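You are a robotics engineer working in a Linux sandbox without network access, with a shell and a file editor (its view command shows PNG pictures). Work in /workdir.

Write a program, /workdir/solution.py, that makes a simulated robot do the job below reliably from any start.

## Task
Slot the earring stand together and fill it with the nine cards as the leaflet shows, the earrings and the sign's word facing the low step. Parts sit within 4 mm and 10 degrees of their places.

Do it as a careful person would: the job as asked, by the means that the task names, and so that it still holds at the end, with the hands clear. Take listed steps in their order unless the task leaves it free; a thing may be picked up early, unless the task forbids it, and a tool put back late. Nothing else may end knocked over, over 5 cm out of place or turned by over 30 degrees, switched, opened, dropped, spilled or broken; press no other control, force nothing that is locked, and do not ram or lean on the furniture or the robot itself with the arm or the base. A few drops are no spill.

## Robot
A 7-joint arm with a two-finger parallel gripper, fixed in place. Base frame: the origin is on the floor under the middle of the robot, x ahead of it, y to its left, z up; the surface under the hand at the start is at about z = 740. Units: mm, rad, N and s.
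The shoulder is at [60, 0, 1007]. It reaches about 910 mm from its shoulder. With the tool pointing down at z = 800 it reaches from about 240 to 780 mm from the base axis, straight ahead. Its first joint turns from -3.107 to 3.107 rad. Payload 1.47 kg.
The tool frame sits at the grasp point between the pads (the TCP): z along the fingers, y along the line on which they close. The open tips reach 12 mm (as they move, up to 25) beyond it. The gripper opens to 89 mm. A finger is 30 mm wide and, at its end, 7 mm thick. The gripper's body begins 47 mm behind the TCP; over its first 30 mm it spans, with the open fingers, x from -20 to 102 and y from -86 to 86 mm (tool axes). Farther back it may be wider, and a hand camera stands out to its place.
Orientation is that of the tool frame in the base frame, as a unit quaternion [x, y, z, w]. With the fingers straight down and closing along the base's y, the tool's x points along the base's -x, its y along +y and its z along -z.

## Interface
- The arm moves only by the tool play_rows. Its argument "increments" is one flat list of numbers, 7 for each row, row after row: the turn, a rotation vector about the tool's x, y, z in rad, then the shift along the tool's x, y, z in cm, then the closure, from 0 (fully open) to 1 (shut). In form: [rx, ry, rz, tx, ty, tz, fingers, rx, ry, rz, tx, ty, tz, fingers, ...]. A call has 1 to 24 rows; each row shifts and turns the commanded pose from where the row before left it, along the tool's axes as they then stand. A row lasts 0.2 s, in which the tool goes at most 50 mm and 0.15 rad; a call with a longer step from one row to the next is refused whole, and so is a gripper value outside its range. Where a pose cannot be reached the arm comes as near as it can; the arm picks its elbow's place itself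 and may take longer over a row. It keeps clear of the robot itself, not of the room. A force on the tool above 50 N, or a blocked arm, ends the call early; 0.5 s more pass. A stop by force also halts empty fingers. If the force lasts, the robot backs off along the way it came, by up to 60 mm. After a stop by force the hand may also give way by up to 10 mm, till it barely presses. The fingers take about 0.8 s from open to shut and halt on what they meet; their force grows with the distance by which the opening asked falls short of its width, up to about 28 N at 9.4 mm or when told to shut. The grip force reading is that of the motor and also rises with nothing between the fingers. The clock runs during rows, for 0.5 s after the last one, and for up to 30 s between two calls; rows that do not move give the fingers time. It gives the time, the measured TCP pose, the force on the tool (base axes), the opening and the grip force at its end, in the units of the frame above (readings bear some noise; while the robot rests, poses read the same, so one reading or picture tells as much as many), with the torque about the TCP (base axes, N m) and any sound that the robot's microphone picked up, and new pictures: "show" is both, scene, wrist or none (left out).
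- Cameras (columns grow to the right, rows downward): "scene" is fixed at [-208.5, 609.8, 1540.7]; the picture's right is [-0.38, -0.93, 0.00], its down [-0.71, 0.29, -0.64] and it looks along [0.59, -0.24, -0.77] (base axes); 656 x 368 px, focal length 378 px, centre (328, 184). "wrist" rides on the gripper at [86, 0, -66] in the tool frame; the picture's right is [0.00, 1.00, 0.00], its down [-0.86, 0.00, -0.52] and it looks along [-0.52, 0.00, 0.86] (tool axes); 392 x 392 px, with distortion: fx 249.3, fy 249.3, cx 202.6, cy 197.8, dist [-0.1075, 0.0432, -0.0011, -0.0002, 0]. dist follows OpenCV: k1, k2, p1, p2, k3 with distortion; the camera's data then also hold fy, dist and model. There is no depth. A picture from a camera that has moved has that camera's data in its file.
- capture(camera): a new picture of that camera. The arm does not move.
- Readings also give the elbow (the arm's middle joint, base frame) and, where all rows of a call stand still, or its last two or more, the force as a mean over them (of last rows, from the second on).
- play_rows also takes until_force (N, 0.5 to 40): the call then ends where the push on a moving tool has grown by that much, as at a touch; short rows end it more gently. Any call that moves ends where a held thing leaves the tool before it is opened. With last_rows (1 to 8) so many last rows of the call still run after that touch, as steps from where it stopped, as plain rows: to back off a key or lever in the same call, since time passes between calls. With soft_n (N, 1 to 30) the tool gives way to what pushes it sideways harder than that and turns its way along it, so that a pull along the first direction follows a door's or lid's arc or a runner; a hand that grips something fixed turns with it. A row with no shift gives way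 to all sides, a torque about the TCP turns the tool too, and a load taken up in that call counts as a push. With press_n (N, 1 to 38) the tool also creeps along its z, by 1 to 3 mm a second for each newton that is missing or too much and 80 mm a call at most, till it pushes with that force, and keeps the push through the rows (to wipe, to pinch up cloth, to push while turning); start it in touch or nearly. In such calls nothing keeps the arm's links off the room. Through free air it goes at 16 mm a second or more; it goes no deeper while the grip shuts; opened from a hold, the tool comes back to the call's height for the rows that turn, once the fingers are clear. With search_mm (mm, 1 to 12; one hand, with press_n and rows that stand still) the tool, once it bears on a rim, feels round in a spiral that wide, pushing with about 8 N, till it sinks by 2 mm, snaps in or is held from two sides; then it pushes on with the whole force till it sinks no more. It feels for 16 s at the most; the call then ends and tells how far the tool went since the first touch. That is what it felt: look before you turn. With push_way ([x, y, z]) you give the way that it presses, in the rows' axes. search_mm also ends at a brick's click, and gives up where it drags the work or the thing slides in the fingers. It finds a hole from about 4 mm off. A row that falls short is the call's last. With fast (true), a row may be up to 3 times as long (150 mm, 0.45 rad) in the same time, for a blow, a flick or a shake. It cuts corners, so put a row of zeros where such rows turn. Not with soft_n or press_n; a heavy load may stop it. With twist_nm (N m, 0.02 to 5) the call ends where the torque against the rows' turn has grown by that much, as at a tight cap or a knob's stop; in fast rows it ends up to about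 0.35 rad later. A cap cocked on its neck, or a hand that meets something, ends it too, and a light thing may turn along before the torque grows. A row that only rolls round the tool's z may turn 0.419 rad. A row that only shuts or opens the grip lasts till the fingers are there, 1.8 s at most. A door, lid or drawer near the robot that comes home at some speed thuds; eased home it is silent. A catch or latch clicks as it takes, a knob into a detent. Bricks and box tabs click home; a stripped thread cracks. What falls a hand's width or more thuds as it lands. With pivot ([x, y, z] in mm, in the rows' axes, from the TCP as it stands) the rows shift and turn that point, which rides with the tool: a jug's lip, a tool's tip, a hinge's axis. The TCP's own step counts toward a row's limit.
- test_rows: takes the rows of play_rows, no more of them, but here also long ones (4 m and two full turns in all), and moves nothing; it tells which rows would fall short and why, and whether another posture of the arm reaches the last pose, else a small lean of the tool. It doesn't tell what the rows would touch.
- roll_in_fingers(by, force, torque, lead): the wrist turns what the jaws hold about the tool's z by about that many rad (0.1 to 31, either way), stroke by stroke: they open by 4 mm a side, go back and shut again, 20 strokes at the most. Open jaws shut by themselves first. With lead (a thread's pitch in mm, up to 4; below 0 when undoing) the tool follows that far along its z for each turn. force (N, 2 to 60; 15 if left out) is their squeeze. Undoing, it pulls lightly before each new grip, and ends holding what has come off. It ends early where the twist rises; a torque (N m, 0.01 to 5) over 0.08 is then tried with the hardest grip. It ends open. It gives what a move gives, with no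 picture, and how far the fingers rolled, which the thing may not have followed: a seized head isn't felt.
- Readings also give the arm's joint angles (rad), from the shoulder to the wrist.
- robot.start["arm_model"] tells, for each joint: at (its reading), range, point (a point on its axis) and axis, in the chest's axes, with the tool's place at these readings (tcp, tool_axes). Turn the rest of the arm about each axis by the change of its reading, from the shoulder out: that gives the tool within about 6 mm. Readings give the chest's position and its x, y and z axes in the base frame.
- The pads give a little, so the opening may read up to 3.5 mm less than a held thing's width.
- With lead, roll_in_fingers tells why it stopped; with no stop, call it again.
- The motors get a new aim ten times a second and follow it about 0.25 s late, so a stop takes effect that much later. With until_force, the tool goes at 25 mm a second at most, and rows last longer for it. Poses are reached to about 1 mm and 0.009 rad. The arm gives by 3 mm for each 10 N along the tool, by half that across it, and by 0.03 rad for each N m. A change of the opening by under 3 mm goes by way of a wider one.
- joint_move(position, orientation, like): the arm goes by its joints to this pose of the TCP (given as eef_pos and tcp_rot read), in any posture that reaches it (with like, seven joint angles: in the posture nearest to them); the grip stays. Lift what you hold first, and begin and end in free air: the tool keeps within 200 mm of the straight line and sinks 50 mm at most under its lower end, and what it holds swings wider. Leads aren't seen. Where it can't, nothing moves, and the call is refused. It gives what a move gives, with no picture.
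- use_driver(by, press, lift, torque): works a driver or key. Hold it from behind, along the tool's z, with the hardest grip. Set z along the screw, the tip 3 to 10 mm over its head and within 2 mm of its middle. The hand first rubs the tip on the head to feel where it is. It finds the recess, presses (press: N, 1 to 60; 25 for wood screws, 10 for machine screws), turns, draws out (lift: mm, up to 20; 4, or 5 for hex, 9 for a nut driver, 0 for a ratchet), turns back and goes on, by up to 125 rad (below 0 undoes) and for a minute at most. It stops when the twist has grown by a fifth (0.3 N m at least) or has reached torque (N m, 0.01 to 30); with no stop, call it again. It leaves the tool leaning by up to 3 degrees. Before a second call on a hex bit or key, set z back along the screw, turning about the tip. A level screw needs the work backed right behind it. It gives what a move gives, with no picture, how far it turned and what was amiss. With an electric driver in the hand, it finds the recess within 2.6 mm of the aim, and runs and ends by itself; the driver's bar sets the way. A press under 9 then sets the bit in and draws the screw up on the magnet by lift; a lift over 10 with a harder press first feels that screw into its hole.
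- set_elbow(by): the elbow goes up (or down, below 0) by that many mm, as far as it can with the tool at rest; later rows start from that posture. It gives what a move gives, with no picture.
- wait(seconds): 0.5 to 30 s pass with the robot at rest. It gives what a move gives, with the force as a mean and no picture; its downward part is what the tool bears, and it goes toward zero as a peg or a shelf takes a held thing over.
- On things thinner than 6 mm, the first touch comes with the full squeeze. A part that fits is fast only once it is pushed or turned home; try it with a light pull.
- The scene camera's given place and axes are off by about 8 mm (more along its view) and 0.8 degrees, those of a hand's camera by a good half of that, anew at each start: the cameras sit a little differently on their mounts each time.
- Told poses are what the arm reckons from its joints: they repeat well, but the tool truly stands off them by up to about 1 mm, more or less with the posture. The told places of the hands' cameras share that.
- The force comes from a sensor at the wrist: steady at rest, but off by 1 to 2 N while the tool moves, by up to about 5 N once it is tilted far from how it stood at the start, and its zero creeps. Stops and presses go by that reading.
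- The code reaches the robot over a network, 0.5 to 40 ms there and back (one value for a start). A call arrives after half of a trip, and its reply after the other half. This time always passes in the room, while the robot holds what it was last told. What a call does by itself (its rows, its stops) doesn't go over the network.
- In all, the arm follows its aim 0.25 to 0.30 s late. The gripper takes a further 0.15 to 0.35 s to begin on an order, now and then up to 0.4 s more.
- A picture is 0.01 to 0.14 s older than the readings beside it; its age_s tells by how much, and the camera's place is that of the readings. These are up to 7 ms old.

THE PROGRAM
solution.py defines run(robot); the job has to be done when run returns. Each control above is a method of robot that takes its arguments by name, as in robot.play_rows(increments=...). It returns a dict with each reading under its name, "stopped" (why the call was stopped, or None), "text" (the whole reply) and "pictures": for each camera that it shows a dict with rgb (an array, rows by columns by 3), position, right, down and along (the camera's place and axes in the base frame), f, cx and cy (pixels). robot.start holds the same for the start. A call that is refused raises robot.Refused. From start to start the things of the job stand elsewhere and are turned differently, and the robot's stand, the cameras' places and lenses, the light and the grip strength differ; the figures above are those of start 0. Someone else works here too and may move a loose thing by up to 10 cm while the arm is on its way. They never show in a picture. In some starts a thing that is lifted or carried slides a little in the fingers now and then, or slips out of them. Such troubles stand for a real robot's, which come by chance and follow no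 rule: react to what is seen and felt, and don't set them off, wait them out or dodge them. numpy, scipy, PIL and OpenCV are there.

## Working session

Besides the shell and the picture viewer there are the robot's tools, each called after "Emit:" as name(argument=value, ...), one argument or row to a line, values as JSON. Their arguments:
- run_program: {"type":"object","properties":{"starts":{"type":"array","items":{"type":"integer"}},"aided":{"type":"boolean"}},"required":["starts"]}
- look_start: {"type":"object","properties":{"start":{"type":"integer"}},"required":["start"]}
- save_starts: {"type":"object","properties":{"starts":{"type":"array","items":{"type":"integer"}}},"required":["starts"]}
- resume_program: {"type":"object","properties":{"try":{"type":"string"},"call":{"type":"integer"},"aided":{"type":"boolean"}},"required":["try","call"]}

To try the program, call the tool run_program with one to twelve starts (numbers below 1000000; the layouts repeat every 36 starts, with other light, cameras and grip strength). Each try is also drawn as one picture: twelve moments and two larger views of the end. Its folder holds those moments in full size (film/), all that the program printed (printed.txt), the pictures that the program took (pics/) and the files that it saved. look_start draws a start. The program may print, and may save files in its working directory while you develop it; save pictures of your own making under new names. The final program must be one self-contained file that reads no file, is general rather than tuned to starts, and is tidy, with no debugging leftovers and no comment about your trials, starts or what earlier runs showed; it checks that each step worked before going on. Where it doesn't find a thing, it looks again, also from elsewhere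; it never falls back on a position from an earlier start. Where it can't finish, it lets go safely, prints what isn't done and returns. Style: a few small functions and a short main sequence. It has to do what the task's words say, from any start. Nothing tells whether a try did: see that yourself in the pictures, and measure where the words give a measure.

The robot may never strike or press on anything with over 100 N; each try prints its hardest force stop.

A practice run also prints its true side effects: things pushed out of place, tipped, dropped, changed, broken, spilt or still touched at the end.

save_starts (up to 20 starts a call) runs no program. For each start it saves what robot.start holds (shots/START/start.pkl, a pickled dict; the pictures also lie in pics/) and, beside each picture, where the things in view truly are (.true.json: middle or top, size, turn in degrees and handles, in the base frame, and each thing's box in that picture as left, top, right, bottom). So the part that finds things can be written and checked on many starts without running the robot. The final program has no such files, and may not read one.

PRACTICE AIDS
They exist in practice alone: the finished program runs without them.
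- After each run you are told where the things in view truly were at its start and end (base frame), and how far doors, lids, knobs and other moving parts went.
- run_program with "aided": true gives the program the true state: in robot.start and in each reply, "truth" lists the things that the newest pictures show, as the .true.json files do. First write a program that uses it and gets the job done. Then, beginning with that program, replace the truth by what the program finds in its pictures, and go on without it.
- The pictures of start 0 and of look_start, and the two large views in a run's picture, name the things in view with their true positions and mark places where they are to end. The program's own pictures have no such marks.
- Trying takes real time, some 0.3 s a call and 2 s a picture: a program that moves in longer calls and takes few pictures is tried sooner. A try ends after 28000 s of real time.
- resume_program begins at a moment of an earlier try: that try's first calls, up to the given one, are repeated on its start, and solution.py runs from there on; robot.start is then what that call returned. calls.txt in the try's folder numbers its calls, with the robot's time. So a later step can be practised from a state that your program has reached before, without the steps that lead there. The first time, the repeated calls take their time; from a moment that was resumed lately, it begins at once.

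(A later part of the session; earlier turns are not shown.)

```bash
cd /workdir && cat src/a_geom.py src/b_vision.py
```

```text
"""Slot the earring stand together and fill it with the nine cards (mm, rad, N).

Every part is found by fitting its outline to the hand camera's pictures. Poses are
4x4 matrices in the base frame. A part's own x is its length, y its thickness, z up.
"""
import itertools
from dataclasses import dataclass, replace

import cv2
import numpy as np
from scipy.optimize import least_squares, linear_sum_assignment
from scipy.spatial.transform import Rotation

# The leaflet's plan: one row for each rail from the low step up, left to right.
LEAFLET = [["red disc", "teal disc", "yellow disc"],
           ["teal drop", "yellow drop", "red drop"],
           ["yellow bar", "red bar", "teal bar"]]
SIDE_X = 85.0
SEATS = [(-52.0, 22.0), (-8.0, 56.0), (36.0, 90.0)]
CARD_X = [-54.0, 0.0, 54.0]
POST_NOTCH = (64.8, 157.3)
TABLE, BOARD_THICKNESS = 740.0, 12.0


class Trouble(Exception):
    """A step did not work."""


class Stuck(Trouble):
    """A step can't be done as things lie now."""


# ---------------------------------------------------------------- geometry

def pose(shift=(0, 0, 0), turn=(0, 0, 0)):
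    T = np.eye(4)
    T[:3, :3] = cv2.Rodrigues(np.array(turn, float))[0]
    T[:3, 3] = shift
    return T


def turned(x=0.0, y=0.0, z=0.0):
    return pose(turn=(x, y, z))


def raised(T, height):
    return pose((0, 0, height)) @ T


def levelled(T):
    return pose(T[:3, 3], (0, 0, np.arctan2(T[1, 0], T[0, 0])))


def inv(T):
    return np.linalg.inv(T)


def apply(T, points):
    return np.asarray(points, float) @ T[:3, :3].T + T[:3, 3]


def twist(T):
    """Shift and rotation vector of a pose."""
    return np.r_[T[:3, 3], Rotation.from_matrix(T[:3, :3]).as_rotvec()]


def untwist(x):
    return pose(x[:3], x[3:6])


def unit(v):
    return v / np.maximum(np.linalg.norm(v, axis=-1, keepdims=True), 1e-9)


def wrap(angle):
    return (angle + np.pi) % (2 * np.pi) - np.pi


def outline_edges(outline, half, step):
    """Samples (point, tangent, two face normals) on the edges of an x-z outline, y = +-half."""
    corners = np.array([(x, 0, z) for x, z in outline], float)
    tangents = unit(np.roll(corners, -1, 0) - corners)
    normals = np.cross([0, 1, 0], tangents)
    across = np.array([0.0, 1.0, 0.0])
    edges = []
    for i, corner in enumerate(corners):
        length = np.linalg.norm(corners[(i + 1) % len(corners)] - corner)
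        for s, side in itertools.product(spread(length, step), (across, -across)):
            edges.append([corner + s * tangents[i] + half * side, tangents[i], normals[i], side])
        for s in spread(2 * half, step):
            edges.append([corner + (s - half) * across, across, normals[i - 1], normals[i]])
    return np.array(edges)


def spread(length, step):
    """Sample places along an edge; short edges are sampled more densely."""
    count = int(max(length / step, min(length / 1.5, 6), 2))
    return (np.arange(count) + 1) * length / (count + 1)


def box_edges(box, step):
    x0, x1, y0, y1, z0, z1 = box
    edges = outline_edges([(x0, z0), (x1, z0), (x1, z1), (x0, z1)], (y1 - y0) / 2, step)
    edges[:, 0, 1] += (y0 + y1) / 2
    return edges


def rim_edges(x, y, z, half_x, half_y, step):
    """Samples round a rectangle that is drawn on an upward face."""
    edges = box_edges((x - half_x, x + half_x, y - half_y, y + half_y, z - 1, z), step)
    edges = edges[edges[:, 0, 2] > z - 1e-6]
    edges[:, 2:] = (0, 0, 1)
    return edges


class Shape:
    """Edge samples for seeing a thing, and boxes (x0, x1, y0, y1, z0, z1) that fill it.

    tone tells how it mostly differs from its background: lighter, redder, yellower.
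    """

    def __init__(self, edges, boxes, tone=(0, 0, 0)):
        self.edges, self.tone = np.concatenate(edges), unit(np.array(tone, float))
        self.boxes = np.array(boxes, float)
        self.corners = np.array([c for b in self.boxes
                                 for c in itertools.product(b[:2], b[2:4], b[4:])])
        self.plate = self.boxes[self.boxes[:, 3] > 0]
        self.middle = self.edges[:, 0].mean(0)
        spans = np.var(self.edges[:, 0], 0)
        self.levers = np.sqrt(spans.sum() - spans)


def flat_shape(columns, half, step, marks=(), extra=(), tone=(0, 0, 0)):
    """A shape made of adjoining upright columns (x0, x1, bottom, top)."""
    under = [p for x0, x1, z, _ in columns for p in ((x0, z), (x1, z))]
    over = [p for x0, x1, _, z in columns for p in ((x0, z), (x1, z))]
    ring = under + over[::-1]
    outline = [p for p in ring if ring.count(p) == 1]
    boxes = [(x0, x1, -half, half, z0, z1) for x0, x1, z0, z1 in columns]
    return Shape([outline_edges(outline, half, step), *marks], boxes + list(extra), tone)


def notched(bottom, top, depth):
    xs = [-100, -SIDE_X - 3.4, -SIDE_X + 3.4, SIDE_X - 3.4, SIDE_X + 3.4, 100]
    return [(xs[i], xs[i + 1], bottom + depth * (i % 2), top) for i in range(5)]


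BASE = flat_shape([(-110, 110, -18, 0)], 80, 6,
                  [rim_edges(x, 0, 0, 4.7, 51.7, 12) for x in (-SIDE_X, SIDE_X)])
SIDE = flat_shape([(-72, -64.4, 0, 27), (-64.4, -50, 0, 22), (-50, -39.6, -11.5, 22),
                   (-39.6, -25.5, -11.5, 27), (-25.5, -20.4, -11.5, 61), (-20.4, 4.4, -11.5, 56),
                   (4.4, 18.5, -11.5, 61), (18.5, 23.6, -11.5, 95), (23.6, 48.4, -11.5, 90),
                   (48.4, 50, -11.5, 95), (50, 55.8, 0, 95), (55.8, 62.4, 0, 173.5),
                   (62.4, 67.2, 0, 157.3), (67.2, 73.7, 0, 173.5)], 3, 6, tone=(0.4, 0, 1))
SIDE_FOOT = Shape([SIDE.edges[SIDE.edges[:, 0, 2] < 45]], SIDE.boxes, SIDE.tone)
RAIL = flat_shape(notched(-9, 9, 6), 12, 6, [rim_edges(x, 0, 9, 22.9, 2.8, 6) for x in CARD_X])
SIGN = flat_shape(notched(0, 42, 8), 2, 6, tone=(-0.6, -1, 0))
CARD = flat_shape([(-21, 21, 0, 56)], 1, 3, extra=[(-19, 19, -6, -1, 13, 38)], tone=(1, 0, -0.8))

# The board's own frame lies on its mat, under the middle of the base as it is laid out.
CARD_HOLDERS = [(x, y) for y in (-150, -95, -40) for x in (-312, -250, -188)]
SIDE_HOLDERS = [(200, 52), (290, 52)]
SIGN_HOLDER = (-240, 65)
HOLDERS = ([(-345, -155, y - 12, y + 12, 0, 14) for y in (-150, -95, -40)]
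           + [(x - 12, x + 12, y - 62, y + 62, 0, 14) for x, y in SIDE_HOLDERS]
           + [(x - 8, x + 8, 53, 77, 0, 14) for x in (-295, -185)])
BOARD = Shape([rim_edges(0, -25, 0, 354, 149, 10)] + [box_edges(b, 10) for b in HOLDERS[:5]],
              [(-360, 360, -180, 130, -BOARD_THICKNESS, 0)] + HOLDERS)


class Part:
    """A thing with its pose and, for the stand's parts, its place on the base and what bears it."""

    def __init__(self, name, shape, place=None, supports=()):
        self.name, self.shape, self.place, self.supports = name, shape, place, supports
        self.pose, self.seated, self.last_seen, self.face_seen = None, False, None, True

    @property
    def lost(self):
        return self.pose is None and self.last_seen is not None

    def forget(self):
        """The part has to be looked for before it is handled again."""
        if self.pose is not None:
            self.last_seen, self.pose, self.seated = self.pose, None, False


def joined(parts):
    """The shape of these parts when each is in its place."""
    edges, boxes = [], []
    for part in parts:
        edges.append(part.shape.edges @ part.place[:3, :3].T)
        edges[-1][:, 0] += part.place[:3, 3]
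        ends = np.stack([apply(part.place, part.shape.boxes[:, k::2]) for k in (0, 1)], 2)
        boxes.extend(np.sort(ends).reshape(-1, 6))
    return Shape(edges, boxes)


def solids(T, boxes):
    """Boxes in the base frame, as rows of middle, half size and the three axes."""
    boxes = np.asarray(boxes, float)
    low, high = boxes[:, ::2], boxes[:, 1::2]
    axes = np.broadcast_to(T[:3, :3].T, (len(boxes), 3, 3))
    return np.concatenate([apply(T, (low + high) / 2)[:, None], (high - low)[:, None] / 2, axes], 1)


def solids_of(parts):
    return np.concatenate([np.zeros((0, 5, 3))]
                          + [solids(p.pose, p.shape.boxes) for p in parts if p.pose is not None])


def clearance(ones, others, enough=30.0):
    """The least gap between two sets of solids along their separating axes."""
    reach = [np.einsum("nk,nkj->nj", s[:, 1], np.abs(s[:, 2:])) for s in (ones, others)]
    apart = np.abs(ones[:, None, 0] - others[None, :, 0]) - reach[0][:, None] - reach[1][None]
    i, j = np.nonzero(apart.max(2) < enough)
    if not len(i):
        return enough
    a, b = ones[i], others[j]
    crossed = np.cross(a[:, 2:, None], b[:, None, 2:]).reshape(-1, 9, 3)
    axes = np.concatenate([a[:, 2:], b[:, 2:], unit(crossed + 1e-6)], 1)
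    gaps = np.abs(axes @ (a[:, 0] - b[:, 0])[..., None])
    for s in (a, b):
        gaps -= np.abs(axes @ s[:, 2:].transpose(0, 2, 1)) @ s[:, 1, :, None]
    return min(enough, gaps.max(1).min())


def crossings(points, eye, blocks):
    """Where the lines from the eye (0) to the points (1) enter and leave each solid."""
    axes = blocks[:, 2:]
    start = np.einsum("bkj,bj->bk", axes, eye - blocks[:, 0])[:, :, None]
    rays = axes @ (points - eye).T + 1e-9
    half = blocks[:, 1, :, None]
    first, second = (-half - start) / rays, (half - start) / rays
    return np.maximum(np.minimum(first, second).max(1), 0), np.minimum(np.maximum(first, second).min(1), 1)


def hidden(points, eye, blocks):
    """Which points have a solid between them and the eye."""
    enter, leave = crossings(points, eye, blocks)
    return np.maximum(leave - enter, 0).sum(0) * np.linalg.norm(points - eye, axis=1) > 0.9


def fingertip(width):
    """How far the tips reach beyond the TCP at this opening."""
    return np.sqrt(55 ** 2 - (width / 2 - 9) ** 2) - 30.5


def finger_boxes(width, margin=0.0):
    tip, inner = fingertip(width), width / 2
    boxes = [(-16, 16, inner, inner + 7, tip - 8, tip), (-16, 16, inner, inner + 12.5, tip - 39, tip - 8),
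             (-19, 19, inner + 1, inner + 24, tip - 54, tip - 39), (-19, 19, inner + 5, inner + 42, -90, tip - 54)]
    boxes = np.array(boxes) + margin * np.array([-1, 1, 0, 1, -1, 1])
    return np.r_[boxes, boxes[:, [0, 1, 3, 2, 4, 5]] * [1, 1, -1, -1, 1, 1]]


# ---------------------------------------------------------------- seeing

FAR = 2000.0


def blur_of(rgb):
    """How many pixels wide the picture's strongest edges are."""
    grey = rgb.mean(2)
    fine, coarse = (np.hypot(cv2.Sobel(g, -1, 1, 0), cv2.Sobel(g, -1, 0, 1))
                    for g in (grey, cv2.GaussianBlur(grey, (0, 0), 1.5)))
    strong = coarse >= np.percentile(coarse, 99.3)
    return 1.5 / np.sqrt(max(np.median(fine[strong] / (coarse[strong] + 1e-6)) ** 2 - 1, 0.8))


class View:
    """One picture with its camera; mount corrects the camera's told place."""

    def __init__(self, picture, mount=np.eye(4), tool=None, width=0.0):
        axes = np.stack([picture[k] for k in ("right", "down", "along")], 1)
        self.told = pose(picture["position"], Rotation.from_matrix(axes).as_rotvec())
        self.pose = self.told @ mount
        self.focal = np.array([picture["f"], picture.get("fy", picture["f"])])
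        self.centre = np.array([picture["cx"], picture["cy"]]) - 0.5
        self.dist = np.array(picture.get("dist", np.zeros(5)), float)
        self.rgb = picture["rgb"].astype(np.float32)
        self.tool = tool
        self.fingers = solids_of([]) if tool is None else solids(tool, finger_boxes(width, 1.5))
        r, g, b = np.moveaxis(np.log(self.rgb + 40), 2, 0)
        colour = cv2.GaussianBlur(np.dstack([r - g, g - b]), (0, 0), 0.6)
        gain = max(float(blur_of(self.rgb)) / 0.9, 1) ** 1.3
        self.tones = np.dstack([gain * (r + g + b) / 3, 2.2 * colour])

    def pixels(self, local):
        """Pixels of points that are given in the camera's frame."""
        x, y = np.moveaxis(np.clip(local[..., :2] / np.maximum(local[..., 2:], 1), -3, 3), -1, 0)
        k1, k2, p1, p2, k3 = self.dist
        r2 = x * x + y * y
        scale = 1 + r2 * (k1 + r2 * (k2 + r2 * k3))
        bent = np.stack([x * scale + 2 * p1 * x * y + p2 * (r2 + 2 * x * x),
                         y * scale + 2 * p2 * x * y + p1 * (r2 + 2 * y * y)], -1)
        return bent * self.focal + self.centre

    def project(self, points):
        return self.pixels(apply(inv(self.pose), points))

    def inside(self, uv, margin=3):
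        return ((uv > margin) & (uv < np.array(self.rgb.shape[1::-1]) - 1 - margin)).all(-1)

    def sees(self, points, blocks):
        seen = self.inside(self.project(points))
        seen[seen] = ~hidden(points[seen], self.pose[:3, 3], np.r_[blocks, self.fingers])
        return seen

    def depths(self, blocks):
        """How far ahead the nearest solid is at each pixel, up to FAR."""
        size = self.rgb.shape[1::-1]
        uv = np.dstack(np.meshgrid(*(np.arange(0.5, n, 2) for n in size)))
        rays = cv2.undistortPoints((uv.reshape(-1, 1, 2) - self.centre) / self.focal, np.eye(3), self.dist)[:, 0]
        enter, leave = crossings(apply(self.pose, FAR * np.c_[rays, np.ones(len(rays))]), self.pose[:3, 3], blocks)
        depth = FAR * np.where(leave > enter, enter, 1).min(0, initial=1)
        return cv2.resize(depth.reshape(uv.shape[:2]).astype(np.float32), size, interpolation=cv2.INTER_NEAREST)


def sample(image, uv, method=cv2.INTER_LINEAR):
    return cv2.remap(image, uv.astype(np.float32), None, method, borderMode=cv2.BORDER_REPLICATE)


class Trace:
    """The visible edge samples of a shape in a view, and the contrast found across each."""

    STEP = 0.5

    def __init__(self, view, shape, T, blocks, reach):
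        edges = shape.edges
        points = apply(T, edges[:, 0])
        sight = unit(view.pose[:3, 3] - points) @ T[:3, :3]
        facing = np.einsum("nkj,nj->nk", edges[:, 2:], sight)
        keep = (facing.max(1) > 0.02) & (np.abs(np.sum(edges[:, 1] * sight, 1)) < 0.99)
        keep[keep] = view.sees(points[keep], np.r_[blocks, solids(T, shape.boxes)])
        self.view, self.local, self.points = view, edges[keep, 0], points[keep]
        rim = facing[keep].min(1) < 0.02
        self.weight = np.where(rim, 1.0, 0.4)
        self.uv = view.project(self.points)
        self.along = unit(view.project(self.points + 0.2 * edges[keep, 1] @ T[:3, :3].T) - self.uv)
        self.normal = self.along[:, ::-1] * [1, -1]
        outward = view.project(self.points + 0.2 * edges[keep, 2:].sum(1) @ T[:3, :3].T) - self.uv
        self.rise = np.outer(-np.sign(np.sum(outward * self.normal, 1)) * rim, shape.tone)
        self.offsets = np.arange(-reach, reach + 0.1, self.STEP)
        self.contrast = self.profiles() if keep.any() else np.zeros((0, len(self.offsets)))

    def profiles(self):
        across = np.r_[self.offsets[0] - self.STEP, self.offsets, self.offsets[-1] + self.STEP]
        line = self.uv[:, None] + across[:, None] * self.normal[:, None]
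        tones = sum(sample(self.view.tones, line + s * self.along[:, None], cv2.INTER_CUBIC)
                    for s in (-0.9, 0, 0.9)) / 3
        change = tones[:, 2:] - tones[:, :-2]
        likely = np.clip(1 + 2 * np.einsum("nkj,nj->nk", unit(change), self.rise), 0.1, 1)
        return np.linalg.norm(change, axis=2) * likely

    def jacobian(self, frame):
        """How many pixels each sample moves across its edge for a small twist of the frame."""
        axes = frame[:3, :3].T
        moves = [*axes, *(np.cross(axis, self.points - frame[:3, 3]) for axis in axes)]
        return np.stack([np.sum((self.view.project(self.points + 1e-4 * m) - self.uv) * self.normal, 1)
                         for m in moves], 1) * 1e4

    def peaks(self, width):
        """Offset and trust of the likeliest edge near each sample."""
        c = self.contrast
        is_peak = (c[:, 1:-1] >= c[:, :-2]) & (c[:, 1:-1] > c[:, 2:])
        merit = is_peak * np.sqrt(c[:, 1:-1]) * np.exp(-0.5 * (self.offsets[1:-1] / width) ** 2)
        rows, k = np.arange(len(c)), merit.argmax(1) + 1
        left, top, right = c[rows, k - 1], c[rows, k], c[rows, k + 1]
        fine = np.clip(0.5 * (left - right) / np.minimum(left - 2 * top + right, -1e-6), -0.5, 0.5)
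        return self.offsets[k] + fine * self.STEP, strength(top) * is_peak[rows, k - 1]


def strength(contrast):
    return contrast ** 2 / (contrast ** 2 + 0.09 ** 2)


def best_shift(traces, frame, sigma, sharpness):
    """Random search for the twist that lays most samples on edges."""
    J = np.concatenate([t.jacobian(frame) for t in traces]) * sigma / Trace.STEP
    weight = np.concatenate([t.weight for t in traces])
    contrast = np.concatenate([t.contrast for t in traces]).astype(np.float32)
    table = contrast / (contrast + 0.15)
    if sharpness > 15:
        table = 3 * strength(contrast) * (contrast >= cv2.dilate(contrast, np.ones((1, 3))))
    rows, size = np.arange(len(table))[:, None], table.shape[1]
    random = np.random.default_rng(sharpness)
    tries = random.normal(size=(2000, 6)) * np.linspace(0, 1.4, 2000)[:, None]
    for blur in np.geomspace(np.clip(size / sharpness, 1.5, 7), 1.3, 6):
        smooth = cv2.GaussianBlur(table, (0, 1), blur)
        index = np.clip(np.rint(J @ tries.T + size // 2), 0, size - 1).astype(int)
        merit = weight @ smooth[rows, index] / weight.sum() - 0.003 * np.sum(tries ** 2, 1)
        best = tries[np.argsort(-merit)[:30]]
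        step = np.linalg.cholesky(inv(J.T @ J / len(J) / (0.7 * blur) ** 2 + 5 * np.eye(6)))
        tries = np.r_[best, np.repeat(best, 20, 0) + random.normal(size=(600, 6)) @ step.T]
    return best[0] * sigma


def polish(shape, T, guess, views, blocks, sigma, joint):
    """Draw the samples onto the nearest edges. Gives the pose, its score and its way from the guess."""
    for width in (2.0, 1.5, 1.3):
        traces = [Trace(v, shape, T, blocks, 4) for v in views]
        J = np.concatenate([t.jacobian(T @ joint) for t in traces])
        offset, trust = np.concatenate([t.peaks(width) for t in traces], 1)
        weight = np.concatenate([t.weight for t in traces])
        drift, step = twist(inv(guess @ joint) @ T @ joint), np.zeros(6)
        for _ in range(5):
            w = weight * trust / (1 + ((offset - J @ step) / (0.45 * width)) ** 2)
            step = np.linalg.solve(J.T * w @ J + np.diag(sigma ** -2), J.T @ (w * offset) - drift / sigma ** 2)
        T = T @ joint @ untwist(step) @ inv(joint)
    on_edge = trust * np.exp(-0.5 * ((offset - J @ step) / 0.8) ** 2)
    return T, weight @ on_edge / (weight.sum() + 2), np.sum(((drift + step) / sigma) ** 2)


def fit(shape, guess, views, blocks, sigma, pivot=(0, 0, 0)):
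    """Refine a pose that is known to within sigma (a twist about the part's point pivot).

    Gives the pose and the share of its visible outline that lies on edges.
    """
    sigma, joint = np.array(sigma, float), pose(pivot)
    traces = [Trace(v, shape, guess, blocks, 1) for v in views]
    views = [t.view for t in traces if len(t.uv) > 5]
    if not views:
        return guess, 0.0
    sway = np.concatenate([np.linalg.norm(t.jacobian(guess @ joint) * sigma, axis=1) for t in traces])
    reach = int(np.clip(2.5 * np.percentile(sway, 95) + 3, 4, 60))
    traces = [Trace(v, shape, guess, blocks, reach) for v in views]
    starts = [guess @ joint @ untwist(best_shift(traces, guess @ joint, sigma, sharpness)) @ inv(joint)
              for sharpness in (14, 20, 30)]
    return max((polish(shape, T, guess, views, blocks, sigma, joint) for T in starts),
               key=lambda result: result[1] - 0.002 * result[2])[:2]


def best_fit(shape, guesses, *options):
    return max((fit(shape, guess, *options) for guess in guesses), key=lambda result: result[1])


def calibrate(sightings, parts):
    """The camera's mount and the level poses of the parts that best explain the sightings."""
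    traces = [(parts.index(part), Trace(view, part.shape, T, blocks, 4)) for part, view, T, blocks in sightings]
    found = [trace.peaks(1.3) for _, trace in traces]
    scale = np.array([8] * 3 + [0.012] * 3 + [30, 30, 3, 0.1] * len(parts))

    def unpack(x):
        x = x * scale
        return untwist(x), [p.pose @ pose(v[:3], (0, 0, v[3])) for p, v in zip(parts, x[6:].reshape(-1, 4))]

    def errors(x):
        (mount, poses), rows = unpack(x), [x]
        for (k, trace), (offset, trust) in zip(traces, found):
            uv = trace.view.pixels(apply(inv(trace.view.told @ mount) @ poses[k], trace.local))
            rows.append((np.sum((uv - trace.uv) * trace.normal, 1) - offset) * trust * trace.weight)
        return np.concatenate(rows)

    rough = least_squares(errors, np.zeros(len(scale)), loss="soft_l1").x
    return unpack(least_squares(errors, rough, loss="cauchy", f_scale=0.6).x)
```

```bash
cd /workdir && cat src/c_search.py src/d_arm.py src/e_bench.py
```

```text
def grid(frame, extent, cell):
    x, y = np.meshgrid(np.arange(*extent[:2], cell), np.arange(*extent[2:], cell))
    return apply(frame, np.dstack([x, y, 0 * x]))


def ground_map(views, frame, extent, cell, measure, blocks):
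    """The mean of measure(view) over a grid in the frame's x-y plane; NaN where nothing sees it."""
    points = grid(frame, extent, cell)
    total = count = 0
    for view in views:
        seen = np.array([view.sees(row, blocks) for row in points])
        total, count = total + seen * sample(measure(view), view.project(points)), count + seen
    return np.where(count > 0, total / np.maximum(count, 1), np.nan).astype(np.float32)


def best_places(values, extent, cell, pattern, radius, headings, count):
    """Poses in the map's plane at which pattern(x, y) matches the map best, best first."""
    x, y = np.meshgrid(*[np.arange(-(radius // cell), radius // cell + 1) * cell] * 2)
    best, heading = np.full(values.shape, -np.inf, np.float32), np.zeros(values.shape)
    for angle in headings:
        c, s = np.cos(angle), np.sin(angle)
        kernel = pattern(c * x + s * y, c * y - s * x).astype(np.float32)
        merit = cv2.filter2D(np.nan_to_num(values), -1, kernel / np.abs(kernel).sum(),
                             borderType=cv2.BORDER_CONSTANT)
        heading[merit > best] = angle
        best = np.maximum(best, merit)
    rows, cols = np.nonzero(best >= cv2.dilate(best, np.ones((9, 9))))
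    order = np.argsort(-best[rows, cols])[:count]
    return [pose((extent[0] + cell * j, extent[2] + cell * i, 0), (0, 0, heading[i, j]))
            for i, j in zip(rows[order], cols[order])]


def board_guesses(views, height):
    """Likely poses of the board: a blue mat with wood round it and the base in its middle."""
    def blueness(view):
        return np.clip(np.log((view.rgb[..., 2] + 10) / (view.rgb[..., 0] + 10)) + 0.2, -0.25, 0.35)

    def pattern(x, y):
        mat = (abs(x) < 354) & (abs(y + 25) < 149)
        near = (abs(x) < 420) & (y > -215) & (y < 160)
        base = (abs(x) < 110) & (abs(y) < 80)
        cluttered = (abs(x) > 145) & (abs(x) < 345) & ((y < -25) | (abs(x - 245) < 60))
        plus, minus = mat & ~base & ~cluttered, near & ~mat | base
        return plus / plus.sum() - minus / minus.sum()

    level, extent = pose((0, 0, height)), (-700, 1300, -1200, 1200)
    values = ground_map(views, level, extent, 8, blueness, solids_of([]))
    places = best_places(values, extent, 8, pattern, 480, np.radians(np.arange(0, 360, 3)), 30)
    return [level @ T for T in places if T[:2, 1] @ T[:2, 3] > 200][:2]


def centring(views):
    """The swing of the camera about the distant work that centres the shut fingers."""
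    front = pose((16, 0, 0)) @ turned(z=np.pi / 2) @ turned(x=np.pi / 2)
    light = np.max([sample(v.tones[..., 0], v.project(grid(v.tool @ front, (-20, 20.1, -14, 2), 0.2)))
                    for v in views], 0)
    offset = 0.2 * np.mean(np.nonzero(light < (light.min() + light.max()) / 2)[1]) - 20
    return pose((0, 0, 270)) @ turned(y=np.clip(offset, -2.5, 2.5) / 182) @ pose((0, 0, -270))


def mat_colour(view, board):
    uv = view.project(apply(board, [(x, y, 0) for x in range(-330, 340, 15) for y in range(-150, 110, 15)]))
    colours = sample(view.rgb, uv[view.inside(uv)][None])[0] + 1
    bluest = np.argsort(colours[:, 0] / colours[:, 2])[:len(colours) // 2]
    return np.median(colours[bluest], 0)


def log_colours(view, mat):
    """The picture's log red, green and blue, balanced so that the mat has its usual colour and glare stays white."""
    gain = (85, 104, 114) / mat
    balanced = np.minimum(cv2.GaussianBlur(view.rgb, (0, 0), 0.8) * gain, 255 * gain.min())
    return np.moveaxis(np.log(balanced + 12), 2, 0)


def ramp(value, low, high):
    return np.clip((value - low) / (high - low), 0, 1)


def walnut(r, g, b):
    return ramp(r - g - 0.6 * (g - b), 0.005, 0.04) * ramp(r - b, 0.03, 0.08)


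def patch(length, width):
    """The pattern of a rectangle that stands out from what is round it."""
    def pattern(x, y):
        inner = (abs(x) < length / 2) & (abs(y) < width / 2)
        ring = (abs(x) < length / 2 + 14) & (abs(y) < width / 2 + 14) & ~inner
        return inner / inner.sum() - 0.7 * ring / ring.sum()
    return pattern


COLOURS = {"red": lambda r, g, b: 1.0 * (r - g > 0.45), "teal": lambda r, g, b: 1.0 * (g - r > 0.35),
           "yellow": lambda r, g, b: 1.0 * (g - b > 0.65)}
EARRINGS = {"disc": lambda x, z: np.hypot(x, z - 29) < 8.5,
            "bar": lambda x, z: (abs(x) < 4.3) & (abs(z - 25.5) < 13.5),
            "drop": lambda x, z: (np.hypot(x, z - 23) < 7) | (z > 23) & (abs(x) < 0.42 * (40 - z))}


def front_map(views, shape, T, extent, measure, blocks, proud):
    """What the pictures show just in front of a flat shape, for each mm of its x and z."""
    front = T @ pose((0, shape.plate[0, 2] - proud, 0), (np.pi / 2, 0, 0))
    facing = [view for view in views if apply(inv(front), view.pose[:3, 3])[2] > 20] or views
    return ground_map(facing, front, extent, 1, measure, np.r_[blocks, solids(T, shape.plate)])


def likeness(name, T, views, mat, blocks):
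    """How well the face of the card at T shows the earrings of that name, from 0 to 1."""
    colour, form = name.split()
    shown = front_map(views, CARD, T, (-21, 22, 10, 44),
                      lambda view: COLOURS[colour](*log_colours(view, mat)), blocks, 3.5)
    x, z = np.meshgrid(np.arange(-21, 22), np.arange(10, 44))
    drawn = EARRINGS[form](abs(x) - 10, z)
    return np.nansum(np.minimum(shown, drawn)) / (np.nansum(np.maximum(shown, drawn)) + 10)


def ink(r, g, b):
    return 1.0 * (cv2.morphologyEx(g, cv2.MORPH_BLACKHAT, np.ones((7, 7))) > 0.06)


WORDS = {CARD: ((-15, 16, 46, 54), ink), SIGN: ((-45, 45, 16, 30), lambda r, g, b: 1.0 * (g - r < 0.12))}


def lettering(shape, T, views, mat, blocks):
    """How plainly the pictures show letters where a card or the sign at T has them; 0 if unseen."""
    extent, colour = WORDS[shape]
    shown = front_map(views, shape, T, extent, lambda view: colour(*log_colours(view, mat)), blocks, 0.2)
    return np.nansum(shown - 0.1) / shown.size


def white(r, g, b):
    plain = ramp(b, 4.7, 4.9) * ramp(abs(r - b + 0.02), 0.16, 0.12)
    earrings = sum(colour(r, g, b) for colour in COLOURS.values()) * (np.maximum(r, g) > 4.7)
    return cv2.medianBlur(np.clip(plain + earrings, 0, 1).astype(np.float32), 5)


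def birch(r, g, b):
    return ramp(g - b, 0.06, 0.13) * ramp(r - g - 0.45 * (g - b), 0.08, 0.03)


def green(r, g, b):
    plain = ramp(g - r, 0.02, 0.1) * ramp(2 * g - r - b, 0.13, 0.19)
    return cv2.morphologyEx(cv2.medianBlur(plain.astype(np.float32), 3), cv2.MORPH_CLOSE, np.ones((7, 7)))


def face_points(shape, count):
    """Points spread over a flat shape, from its middle."""
    low, high = shape.corners.min(0), shape.corners.max(0)
    shares = np.c_[(np.arange(count) + 0.5) / count, np.zeros(count), (np.arange(count) * 0.618 + 0.3) % 1]
    points = (low + shares * (high - low)) * (1, 0, 1)
    within = ((points[:, None] >= shape.boxes[:, ::2]) & (points[:, None] <= shape.boxes[:, 1::2])).all(2)
    return points[within.any(1)] - shape.middle


def coverage(points, middles, turns, sights):
    """How much of the sought colour, less all else, a flat shape covers at each of many poses."""
    axes, total = turns.as_matrix(), 0
    for view, worth, depths in sights:
        local = apply(inv(view.pose), middles[:, None] + points @ axes.transpose(0, 2, 1))
        uv, ahead = view.pixels(local), np.maximum(local[..., 2], 50)
        area = np.abs(np.sum((middles - view.pose[:3, 3]) * axes[..., 1], 1))[:, None] / ahead ** 2
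        seen = view.inside(uv) & (ahead < sample(depths, uv, cv2.INTER_NEAREST))
        total = total + np.mean(sample(worth, uv) * seen * area, 1)
    return total


def likely_points(sights, points):
    """Those of the points (in rows) at which the sights agree best on the sought colour, and how well.

    A sight is a view, the worth of its pixels, and the depths of the known things.
    """
    votes = 0
    for view, worth, depths in sights:
        local = apply(inv(view.pose), points)
        uv = view.pixels(local)
        votes = votes + sample(cv2.blur(worth, (15, 15)), uv) * view.inside(uv) * (local[..., 2] < sample(depths, uv))
    best = points.reshape(-1, 3)[np.argsort(-votes.ravel())[:300]]
    loneliness = np.minimum(np.linalg.norm(best - best[:, None], axis=2), 80).sum(1)
    return best[np.argsort(loneliness)], votes.max()


def cover(shape, sights, starts, random):
    """Breed poses of a flat shape, from these points on, toward the one that covers its colour best."""
    middles, turns = np.resize(starts, (6000, 3)), Rotation.from_quat(random.normal(size=(6000, 4)))
    for step in np.geomspace(10, 0.5, 24):
        merit = coverage(face_points(shape, 90 if step > 3 else 300), middles, turns, sights)
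        best = np.resize(np.argsort(-merit)[:int(20 + 10 * step)], 1200)
        moves = random.normal(size=(2, 1200, 3)) * step * np.linspace(0, 1, 1200)[:, None] ** 0.5
        middles, turns = middles[best] + moves[0], turns[best] * Rotation.from_rotvec(moves[1] / shape.levers)
    return pose(middles[0], turns[0].as_rotvec()) @ pose(-shape.middle)


# ---------------------------------------------------------------- moving

DOWN = turned(x=np.pi)
OPEN = 89.0
BODY = [(-24, 24, -50, 50, -95, -68), (-38, 38, -52, 52, -150, -95), (-42, 42, -42, 42, -290, -150),
        (68, 104, -16, 16, -88, -47), (30, 80, -8, 8, -125, -70), (-60, -36, -22, 22, -120, -72)]


def hand_solids(tool, width):
    return solids(tool, np.r_[finger_boxes(width), BODY])


class Arm:
    """The robot, with a running estimate of its commanded pose (the aim)."""

    def __init__(self, robot):
        self.robot, self.closure, self.mount = robot, 0.0, np.eye(4)
        model = robot.start["arm_model"]
        joints = np.array(model["point"])
        self.shoulder = joints[1] + robot.start["chest position"]
        self.span = np.linalg.norm(joints[3] - joints[1]) + np.linalg.norm(joints[5] - joints[3])
        wrist, axis = model["tcp"] - joints[5], np.array(model["axis"][6])
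        self.wrist_back, self.wrist_aside = wrist @ axis, np.linalg.norm(np.cross(wrist, axis))
        self.read(robot.start)
        self.aim, self.doubt = self.pose, 100 * self.SCATTER

    SCATTER = np.diag([0.35] * 3 + [0.003] * 3) ** 2

    def read(self, reply):
        self.pose = pose(reply["eef_pos"], Rotation.from_quat(reply["tcp_rot"]).as_rotvec())
        self.width, self.force = reply["gripper_width"], np.array(reply["force"])
        self.joints, self.reply = reply["joint angles"], reply

    def track(self, goal):
        """Carry the aim on to the goal, and correct it by the measured pose."""
        back = inv(goal) @ self.aim
        carry = np.kron(np.eye(2), back[:3, :3])
        carry[:3, 3:] = np.cross(back[:3, 3], back[:3, :3].T).T
        self.doubt = carry @ self.doubt @ carry.T + 0.02 * self.SCATTER
        miss = twist(inv(goal) @ self.pose)
        total = self.doubt + self.SCATTER * (1 + self.force @ self.force)
        if self.reply["stopped"] or miss @ inv(total) @ miss > 60:
            self.aim, self.doubt = self.pose, 25 * self.SCATTER
        else:
            gain = self.doubt @ inv(total)
            self.aim, self.doubt = goal @ untwist(gain @ miss), self.doubt - gain @ self.doubt

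    def play(self, path, **options):
        """Go through the poses, one row each. False if the arm was stopped or fell short."""
        for first in range(0, len(path), 24):
            poses = [self.aim] + path[first:first + 24]
            steps = [twist(inv(a) @ b) for a, b in zip(poses, poses[1:])]
            rows = [float(v) for s in steps for v in (*s[3:], *s[:3] / 10, self.closure)]
            self.read(self.robot.play_rows(increments=rows, **options))
            self.track(poses[-1])
            miss = twist(inv(poses[-1]) @ self.aim)
            if self.reply["stopped"] or np.linalg.norm(miss[:3]) > 8 or np.linalg.norm(miss[3:]) > 0.025:
                return False
        return True

    def heading(self, tool):
        """The tool's bearing from the shoulder, and how far the camera's side is turned from it."""
        out = tool[:2, 3] - self.shoulder[:2]
        bearing = np.arctan2(out[1], out[0])
        return bearing, wrap(np.arctan2(tool[1, 0] + tool[0, 1], tool[0, 0] - tool[1, 1]) - bearing)

    def line(self, start, goal, step):
        """Poses along a straight line that turn the way the last joint allows."""
        h0, h1 = (sum(self.heading(T)) for T in (start, goal))
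        upright = turned(z=-h0) @ start
        lean = twist(inv(upright) @ turned(z=-h1) @ goal)[3:]
        shift = goal[:3, 3] - start[:3, 3]
        count = int(max(np.linalg.norm(shift) / step, (abs(h1 - h0) + np.linalg.norm(lean)) / 0.12)) + 1
        path = []
        for s in np.arange(1, count + 1) / count:
            path.append(turned(z=h0 + s * (h1 - h0)) @ upright @ pose(turn=s * lean))
            path[-1][:3, 3] = start[:3, 3] + s * shift
        return path

    def move(self, goal, step=15.0, **options):
        return self.play(self.line(self.aim, goal, step) + [goal], **options)

    def untwine(self, goal):
        """Reach the goal with the elbow on top; it drifts aside in the course of the rows."""
        bearing, turn = self.heading(goal)
        try:
            self.read(self.robot.joint_move(position=goal[:3, 3].tolist(),
                                            orientation=Rotation.from_matrix(goal[:3, :3]).as_quat().tolist(),
                                            like=[bearing, 0.3, 0, 1.7, 0, 1.1, -turn]))
        except self.robot.Refused:
            return
        self.aim, self.doubt = self.pose, 25 * self.SCATTER

    def press(self, force):
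        self.play([self.aim] * 12, press_n=force)
        self.aim, self.doubt = self.pose, 25 * self.SCATTER

    def grip(self, width):
        closure = float(np.clip(1 - width / OPEN, 0, 1))
        if closure != self.closure:
            self.closure = closure
            self.play([self.aim] * 5)

    def stretch(self, tool):
        """The distance from the shoulder to the wrist at this pose."""
        axis = tool[:3, 2]
        out = tool[:3, 3] - self.wrist_back * axis - self.shoulder
        return np.hypot(out @ axis, np.linalg.norm(np.cross(out, axis)) - self.wrist_aside)

    def spare_reach(self, tool):
        stretch = self.stretch(tool)
        return min(self.span - stretch, stretch - 170, 200 * (2.75 - abs(self.heading(tool)[1])))

    def within_reach(self, tool):
        """The pose, drawn toward or pushed from the shoulder as far as is needed."""
        for _ in range(40):
            stretch = self.stretch(tool)
            excess = stretch - np.clip(stretch, 190, self.span - 12)
            if abs(excess) < 0.1:
                break
            tool = pose(np.r_[-excess * unit(tool[:2, 3] - self.shoulder[:2]), 0]) @ tool
        return tool

    def look(self):
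        picture = self.robot.capture(camera="wrist")["pictures"]["wrist"]
        return View(picture, self.mount, self.pose, self.width)


# ---------------------------------------------------------------- the bench

NUDGED = (2, 2, 0.7, 0.002, 0.002, 0.012)
SEEN = 0.45
# The table, and the room behind the board where the leaflet stands.
ROOM = ([(-900, 900, -221, 600, -200, -BOARD_THICKNESS)]
        + [(-380, 380, y, 500, -BOARD_THICKNESS, z) for y, z in ((150, 20), (190, 60), (225, 150), (270, 270))])


class Bench:
    """What is known of the board and the parts, and the ways to move among them."""

    def __init__(self, robot):
        self.arm = Arm(robot)
        self.board, self.base = Part("board", BOARD), Part("base", BASE, np.eye(4))
        self.sides = [Part(f"{name} side", SIDE, pose((x, 0, 0), (0, 0, np.pi / 2)), [self.base])
                      for name, x in (("left", -SIDE_X), ("right", SIDE_X))]
        self.rails = [Part(f"{name} rail", RAIL, pose((0, y, z + 3)), self.sides)
                      for name, (y, z) in zip(("low", "middle", "top"), SEATS)]
        self.cards = [Part(name, CARD, rail.place @ pose((x, 0, 0)), [rail])
                      for rail, row in zip(self.rails, LEAFLET) for name, x in zip(row[::-1], CARD_X[::-1])]
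        self.sign = Part("sign", SIGN, pose((0, POST_NOTCH[0], POST_NOTCH[1] - 8)), self.sides)
        self.parts = [self.board, self.base, *self.sides, *self.rails, *self.cards, self.sign]
        self.base.seated = True
        self.held = self.grip = self.hold = self.origin = self.mat = None
        self.daring, self.misses, self.random = 4.0, [], np.random.default_rng(0)

    def others(self, *parts):
        if self.held:
            self.held.pose = self.arm.pose @ self.hold
        return solids_of([p for p in self.parts if p not in parts])

    def obstacles(self, *parts):
        return np.r_[self.others(*parts), solids(self.board.pose, ROOM)]

    def room(self, tools, width, obstacles, load=None, hold=None, enough=30.0):
        """The least gap that the hand and its load keep at these poses."""
        moving = [hand_solids(T, width) for T in tools]
        moving += [solids(T @ hold, load.shape.boxes) for T in tools if load]
        return clearance(np.concatenate(moving), obstacles, enough)

    def route(self, goal, step):
        """The poses on the way to the goal: up, across and down, as high as the things need."""
        arm, obstacles, routes = self.arm, self.obstacles(self.held), []
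        gap = 10 if not self.held else 24 if self.held.shape is SIDE else 14
        if any(part.lost for part in self.parts):
            gap = 60
        for lift in (0, 12, 25, 40, 60, 85, 120, 160, 200, 240):
            top = max(arm.aim[2, 3], goal[2, 3]) + lift
            first, last = (arm.within_reach(raised(T, top - T[2, 3])) for T in (arm.aim, goal))
            legs = [[arm.line(arm.aim, first, s), [arm.within_reach(T) for T in arm.line(first, last, s)],
                     arm.line(last, goal, s)] for s in (10, step)]
            up, across, down = (self.room(leg, arm.width, obstacles, self.held, self.hold, gap) for leg in legs[0])
            routes.append((across + 2 * min(up, down, 3) - lift / 25, sum((leg + leg[-1:] for leg in legs[1]), [])))
            if across >= gap and min(up, down) >= 3:
                break
        return max(routes, key=lambda route: route[0])[1]

    def untwine(self):
        """Go up into free air and back to the usual posture. A flipped wrist swings wide in that."""
        arm, obstacles = self.arm, self.obstacles(self.held)
        gap = 150 if abs(arm.joints[4]) > 1.5 or arm.joints[5] < 0 else 55
        for lift in range(0, 330, 30):
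            above = arm.within_reach(raised(arm.aim, lift))
            if self.room([above], arm.width, obstacles, self.held, self.hold, gap) >= gap:
                break
        arm.move(above, 30)
        level = pose(above[:3, 3], (0, 0, sum(arm.heading(above)))) @ DOWN
        arm.untwine(arm.within_reach(level) if arm.joints[5] < 0 else above)

    def approach(self, goal):
        """Go to the goal, or as near as the joints allow. False if the arm fell short."""
        arm = self.arm
        for again in (False, True):
            if again or abs(arm.joints[2]) > 0.7 or abs(arm.joints[4]) > 1.8 or arm.joints[5] < 0:
                self.untwine()
            arrived = arm.play(self.route(goal, 25 if self.held else 35) + [goal])
            if self.held and arm.width < 1:
                raise Trouble("it slipped out")
            if arm.reply["stopped"]:
                raise Trouble("the arm was stopped on its way")
            if arrived:
                return True
        return False

    def travel(self, goal):
        if not self.approach(goal):
            raise Trouble("the arm fell short")

    def over(self, x, y, z, heading, pitch):
        """A tool pose in the board's frame; the camera is on the side that heading (degrees) gives."""
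        return self.board.pose @ pose((x, y, z), (0, 0, np.radians(heading))) @ DOWN @ turned(y=pitch)

    def look_from(self, tool):
        self.approach(self.arm.within_reach(tool))
        return self.arm.look()

    def look_at(self, point, toward, distance):
        """A picture of the point, taken from that direction."""
        arm, obstacles, options = self.arm, self.obstacles(self.held), []
        lean = pose(point, Rotation.align_vectors([toward], [(0, 0, 1)])[0].as_rotvec())
        for back, angle in itertools.product((0, 50, 100, 150), np.arange(16) * np.pi / 8):
            eye = lean @ pose((0, 0, distance + back), (0, 0, angle))
            wanted = eye @ DOWN @ turned(y=0.42) @ pose((-86, 0, 66))
            tool = arm.within_reach(wanted)
            cost = (back / 100 + np.linalg.norm(tool - wanted) / 100 + np.arccos(-tool[2, 2])
                    + 0.1 * abs(arm.heading(tool)[1] - arm.heading(arm.aim)[1]))
            gap = self.room([tool], arm.width, obstacles, self.held, self.hold)
            options.append((cost + 30 - gap + max(-arm.spare_reach(tool), 0), tool))
        return self.look_from(min(options, key=lambda option: option[0])[1])

    def refit(self, part, views, sigma, pivot=(0, 0, 0)):
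        """Correct a part's pose if the pictures show it about there."""
        T, score = fit(part.shape, part.pose, views, self.others(part), sigma, pivot)
        if score > SEEN:
            part.pose = T
        return score > SEEN

    def places(self, views, measure, size, height, extent, count, blocks):
        """Level poses at which the pictures show a patch of that colour and size."""
        frame = raised(self.board.pose, height)
        values = ground_map(views, frame, extent, 4, lambda v: measure(*log_colours(v, self.mat)), blocks)
        headings = np.radians(np.arange(-90, 90, 2))
        return [frame @ T for T in best_places(values, extent, 4, patch(*size), np.hypot(*size) / 2 + 20,
                                               headings, count)]
```

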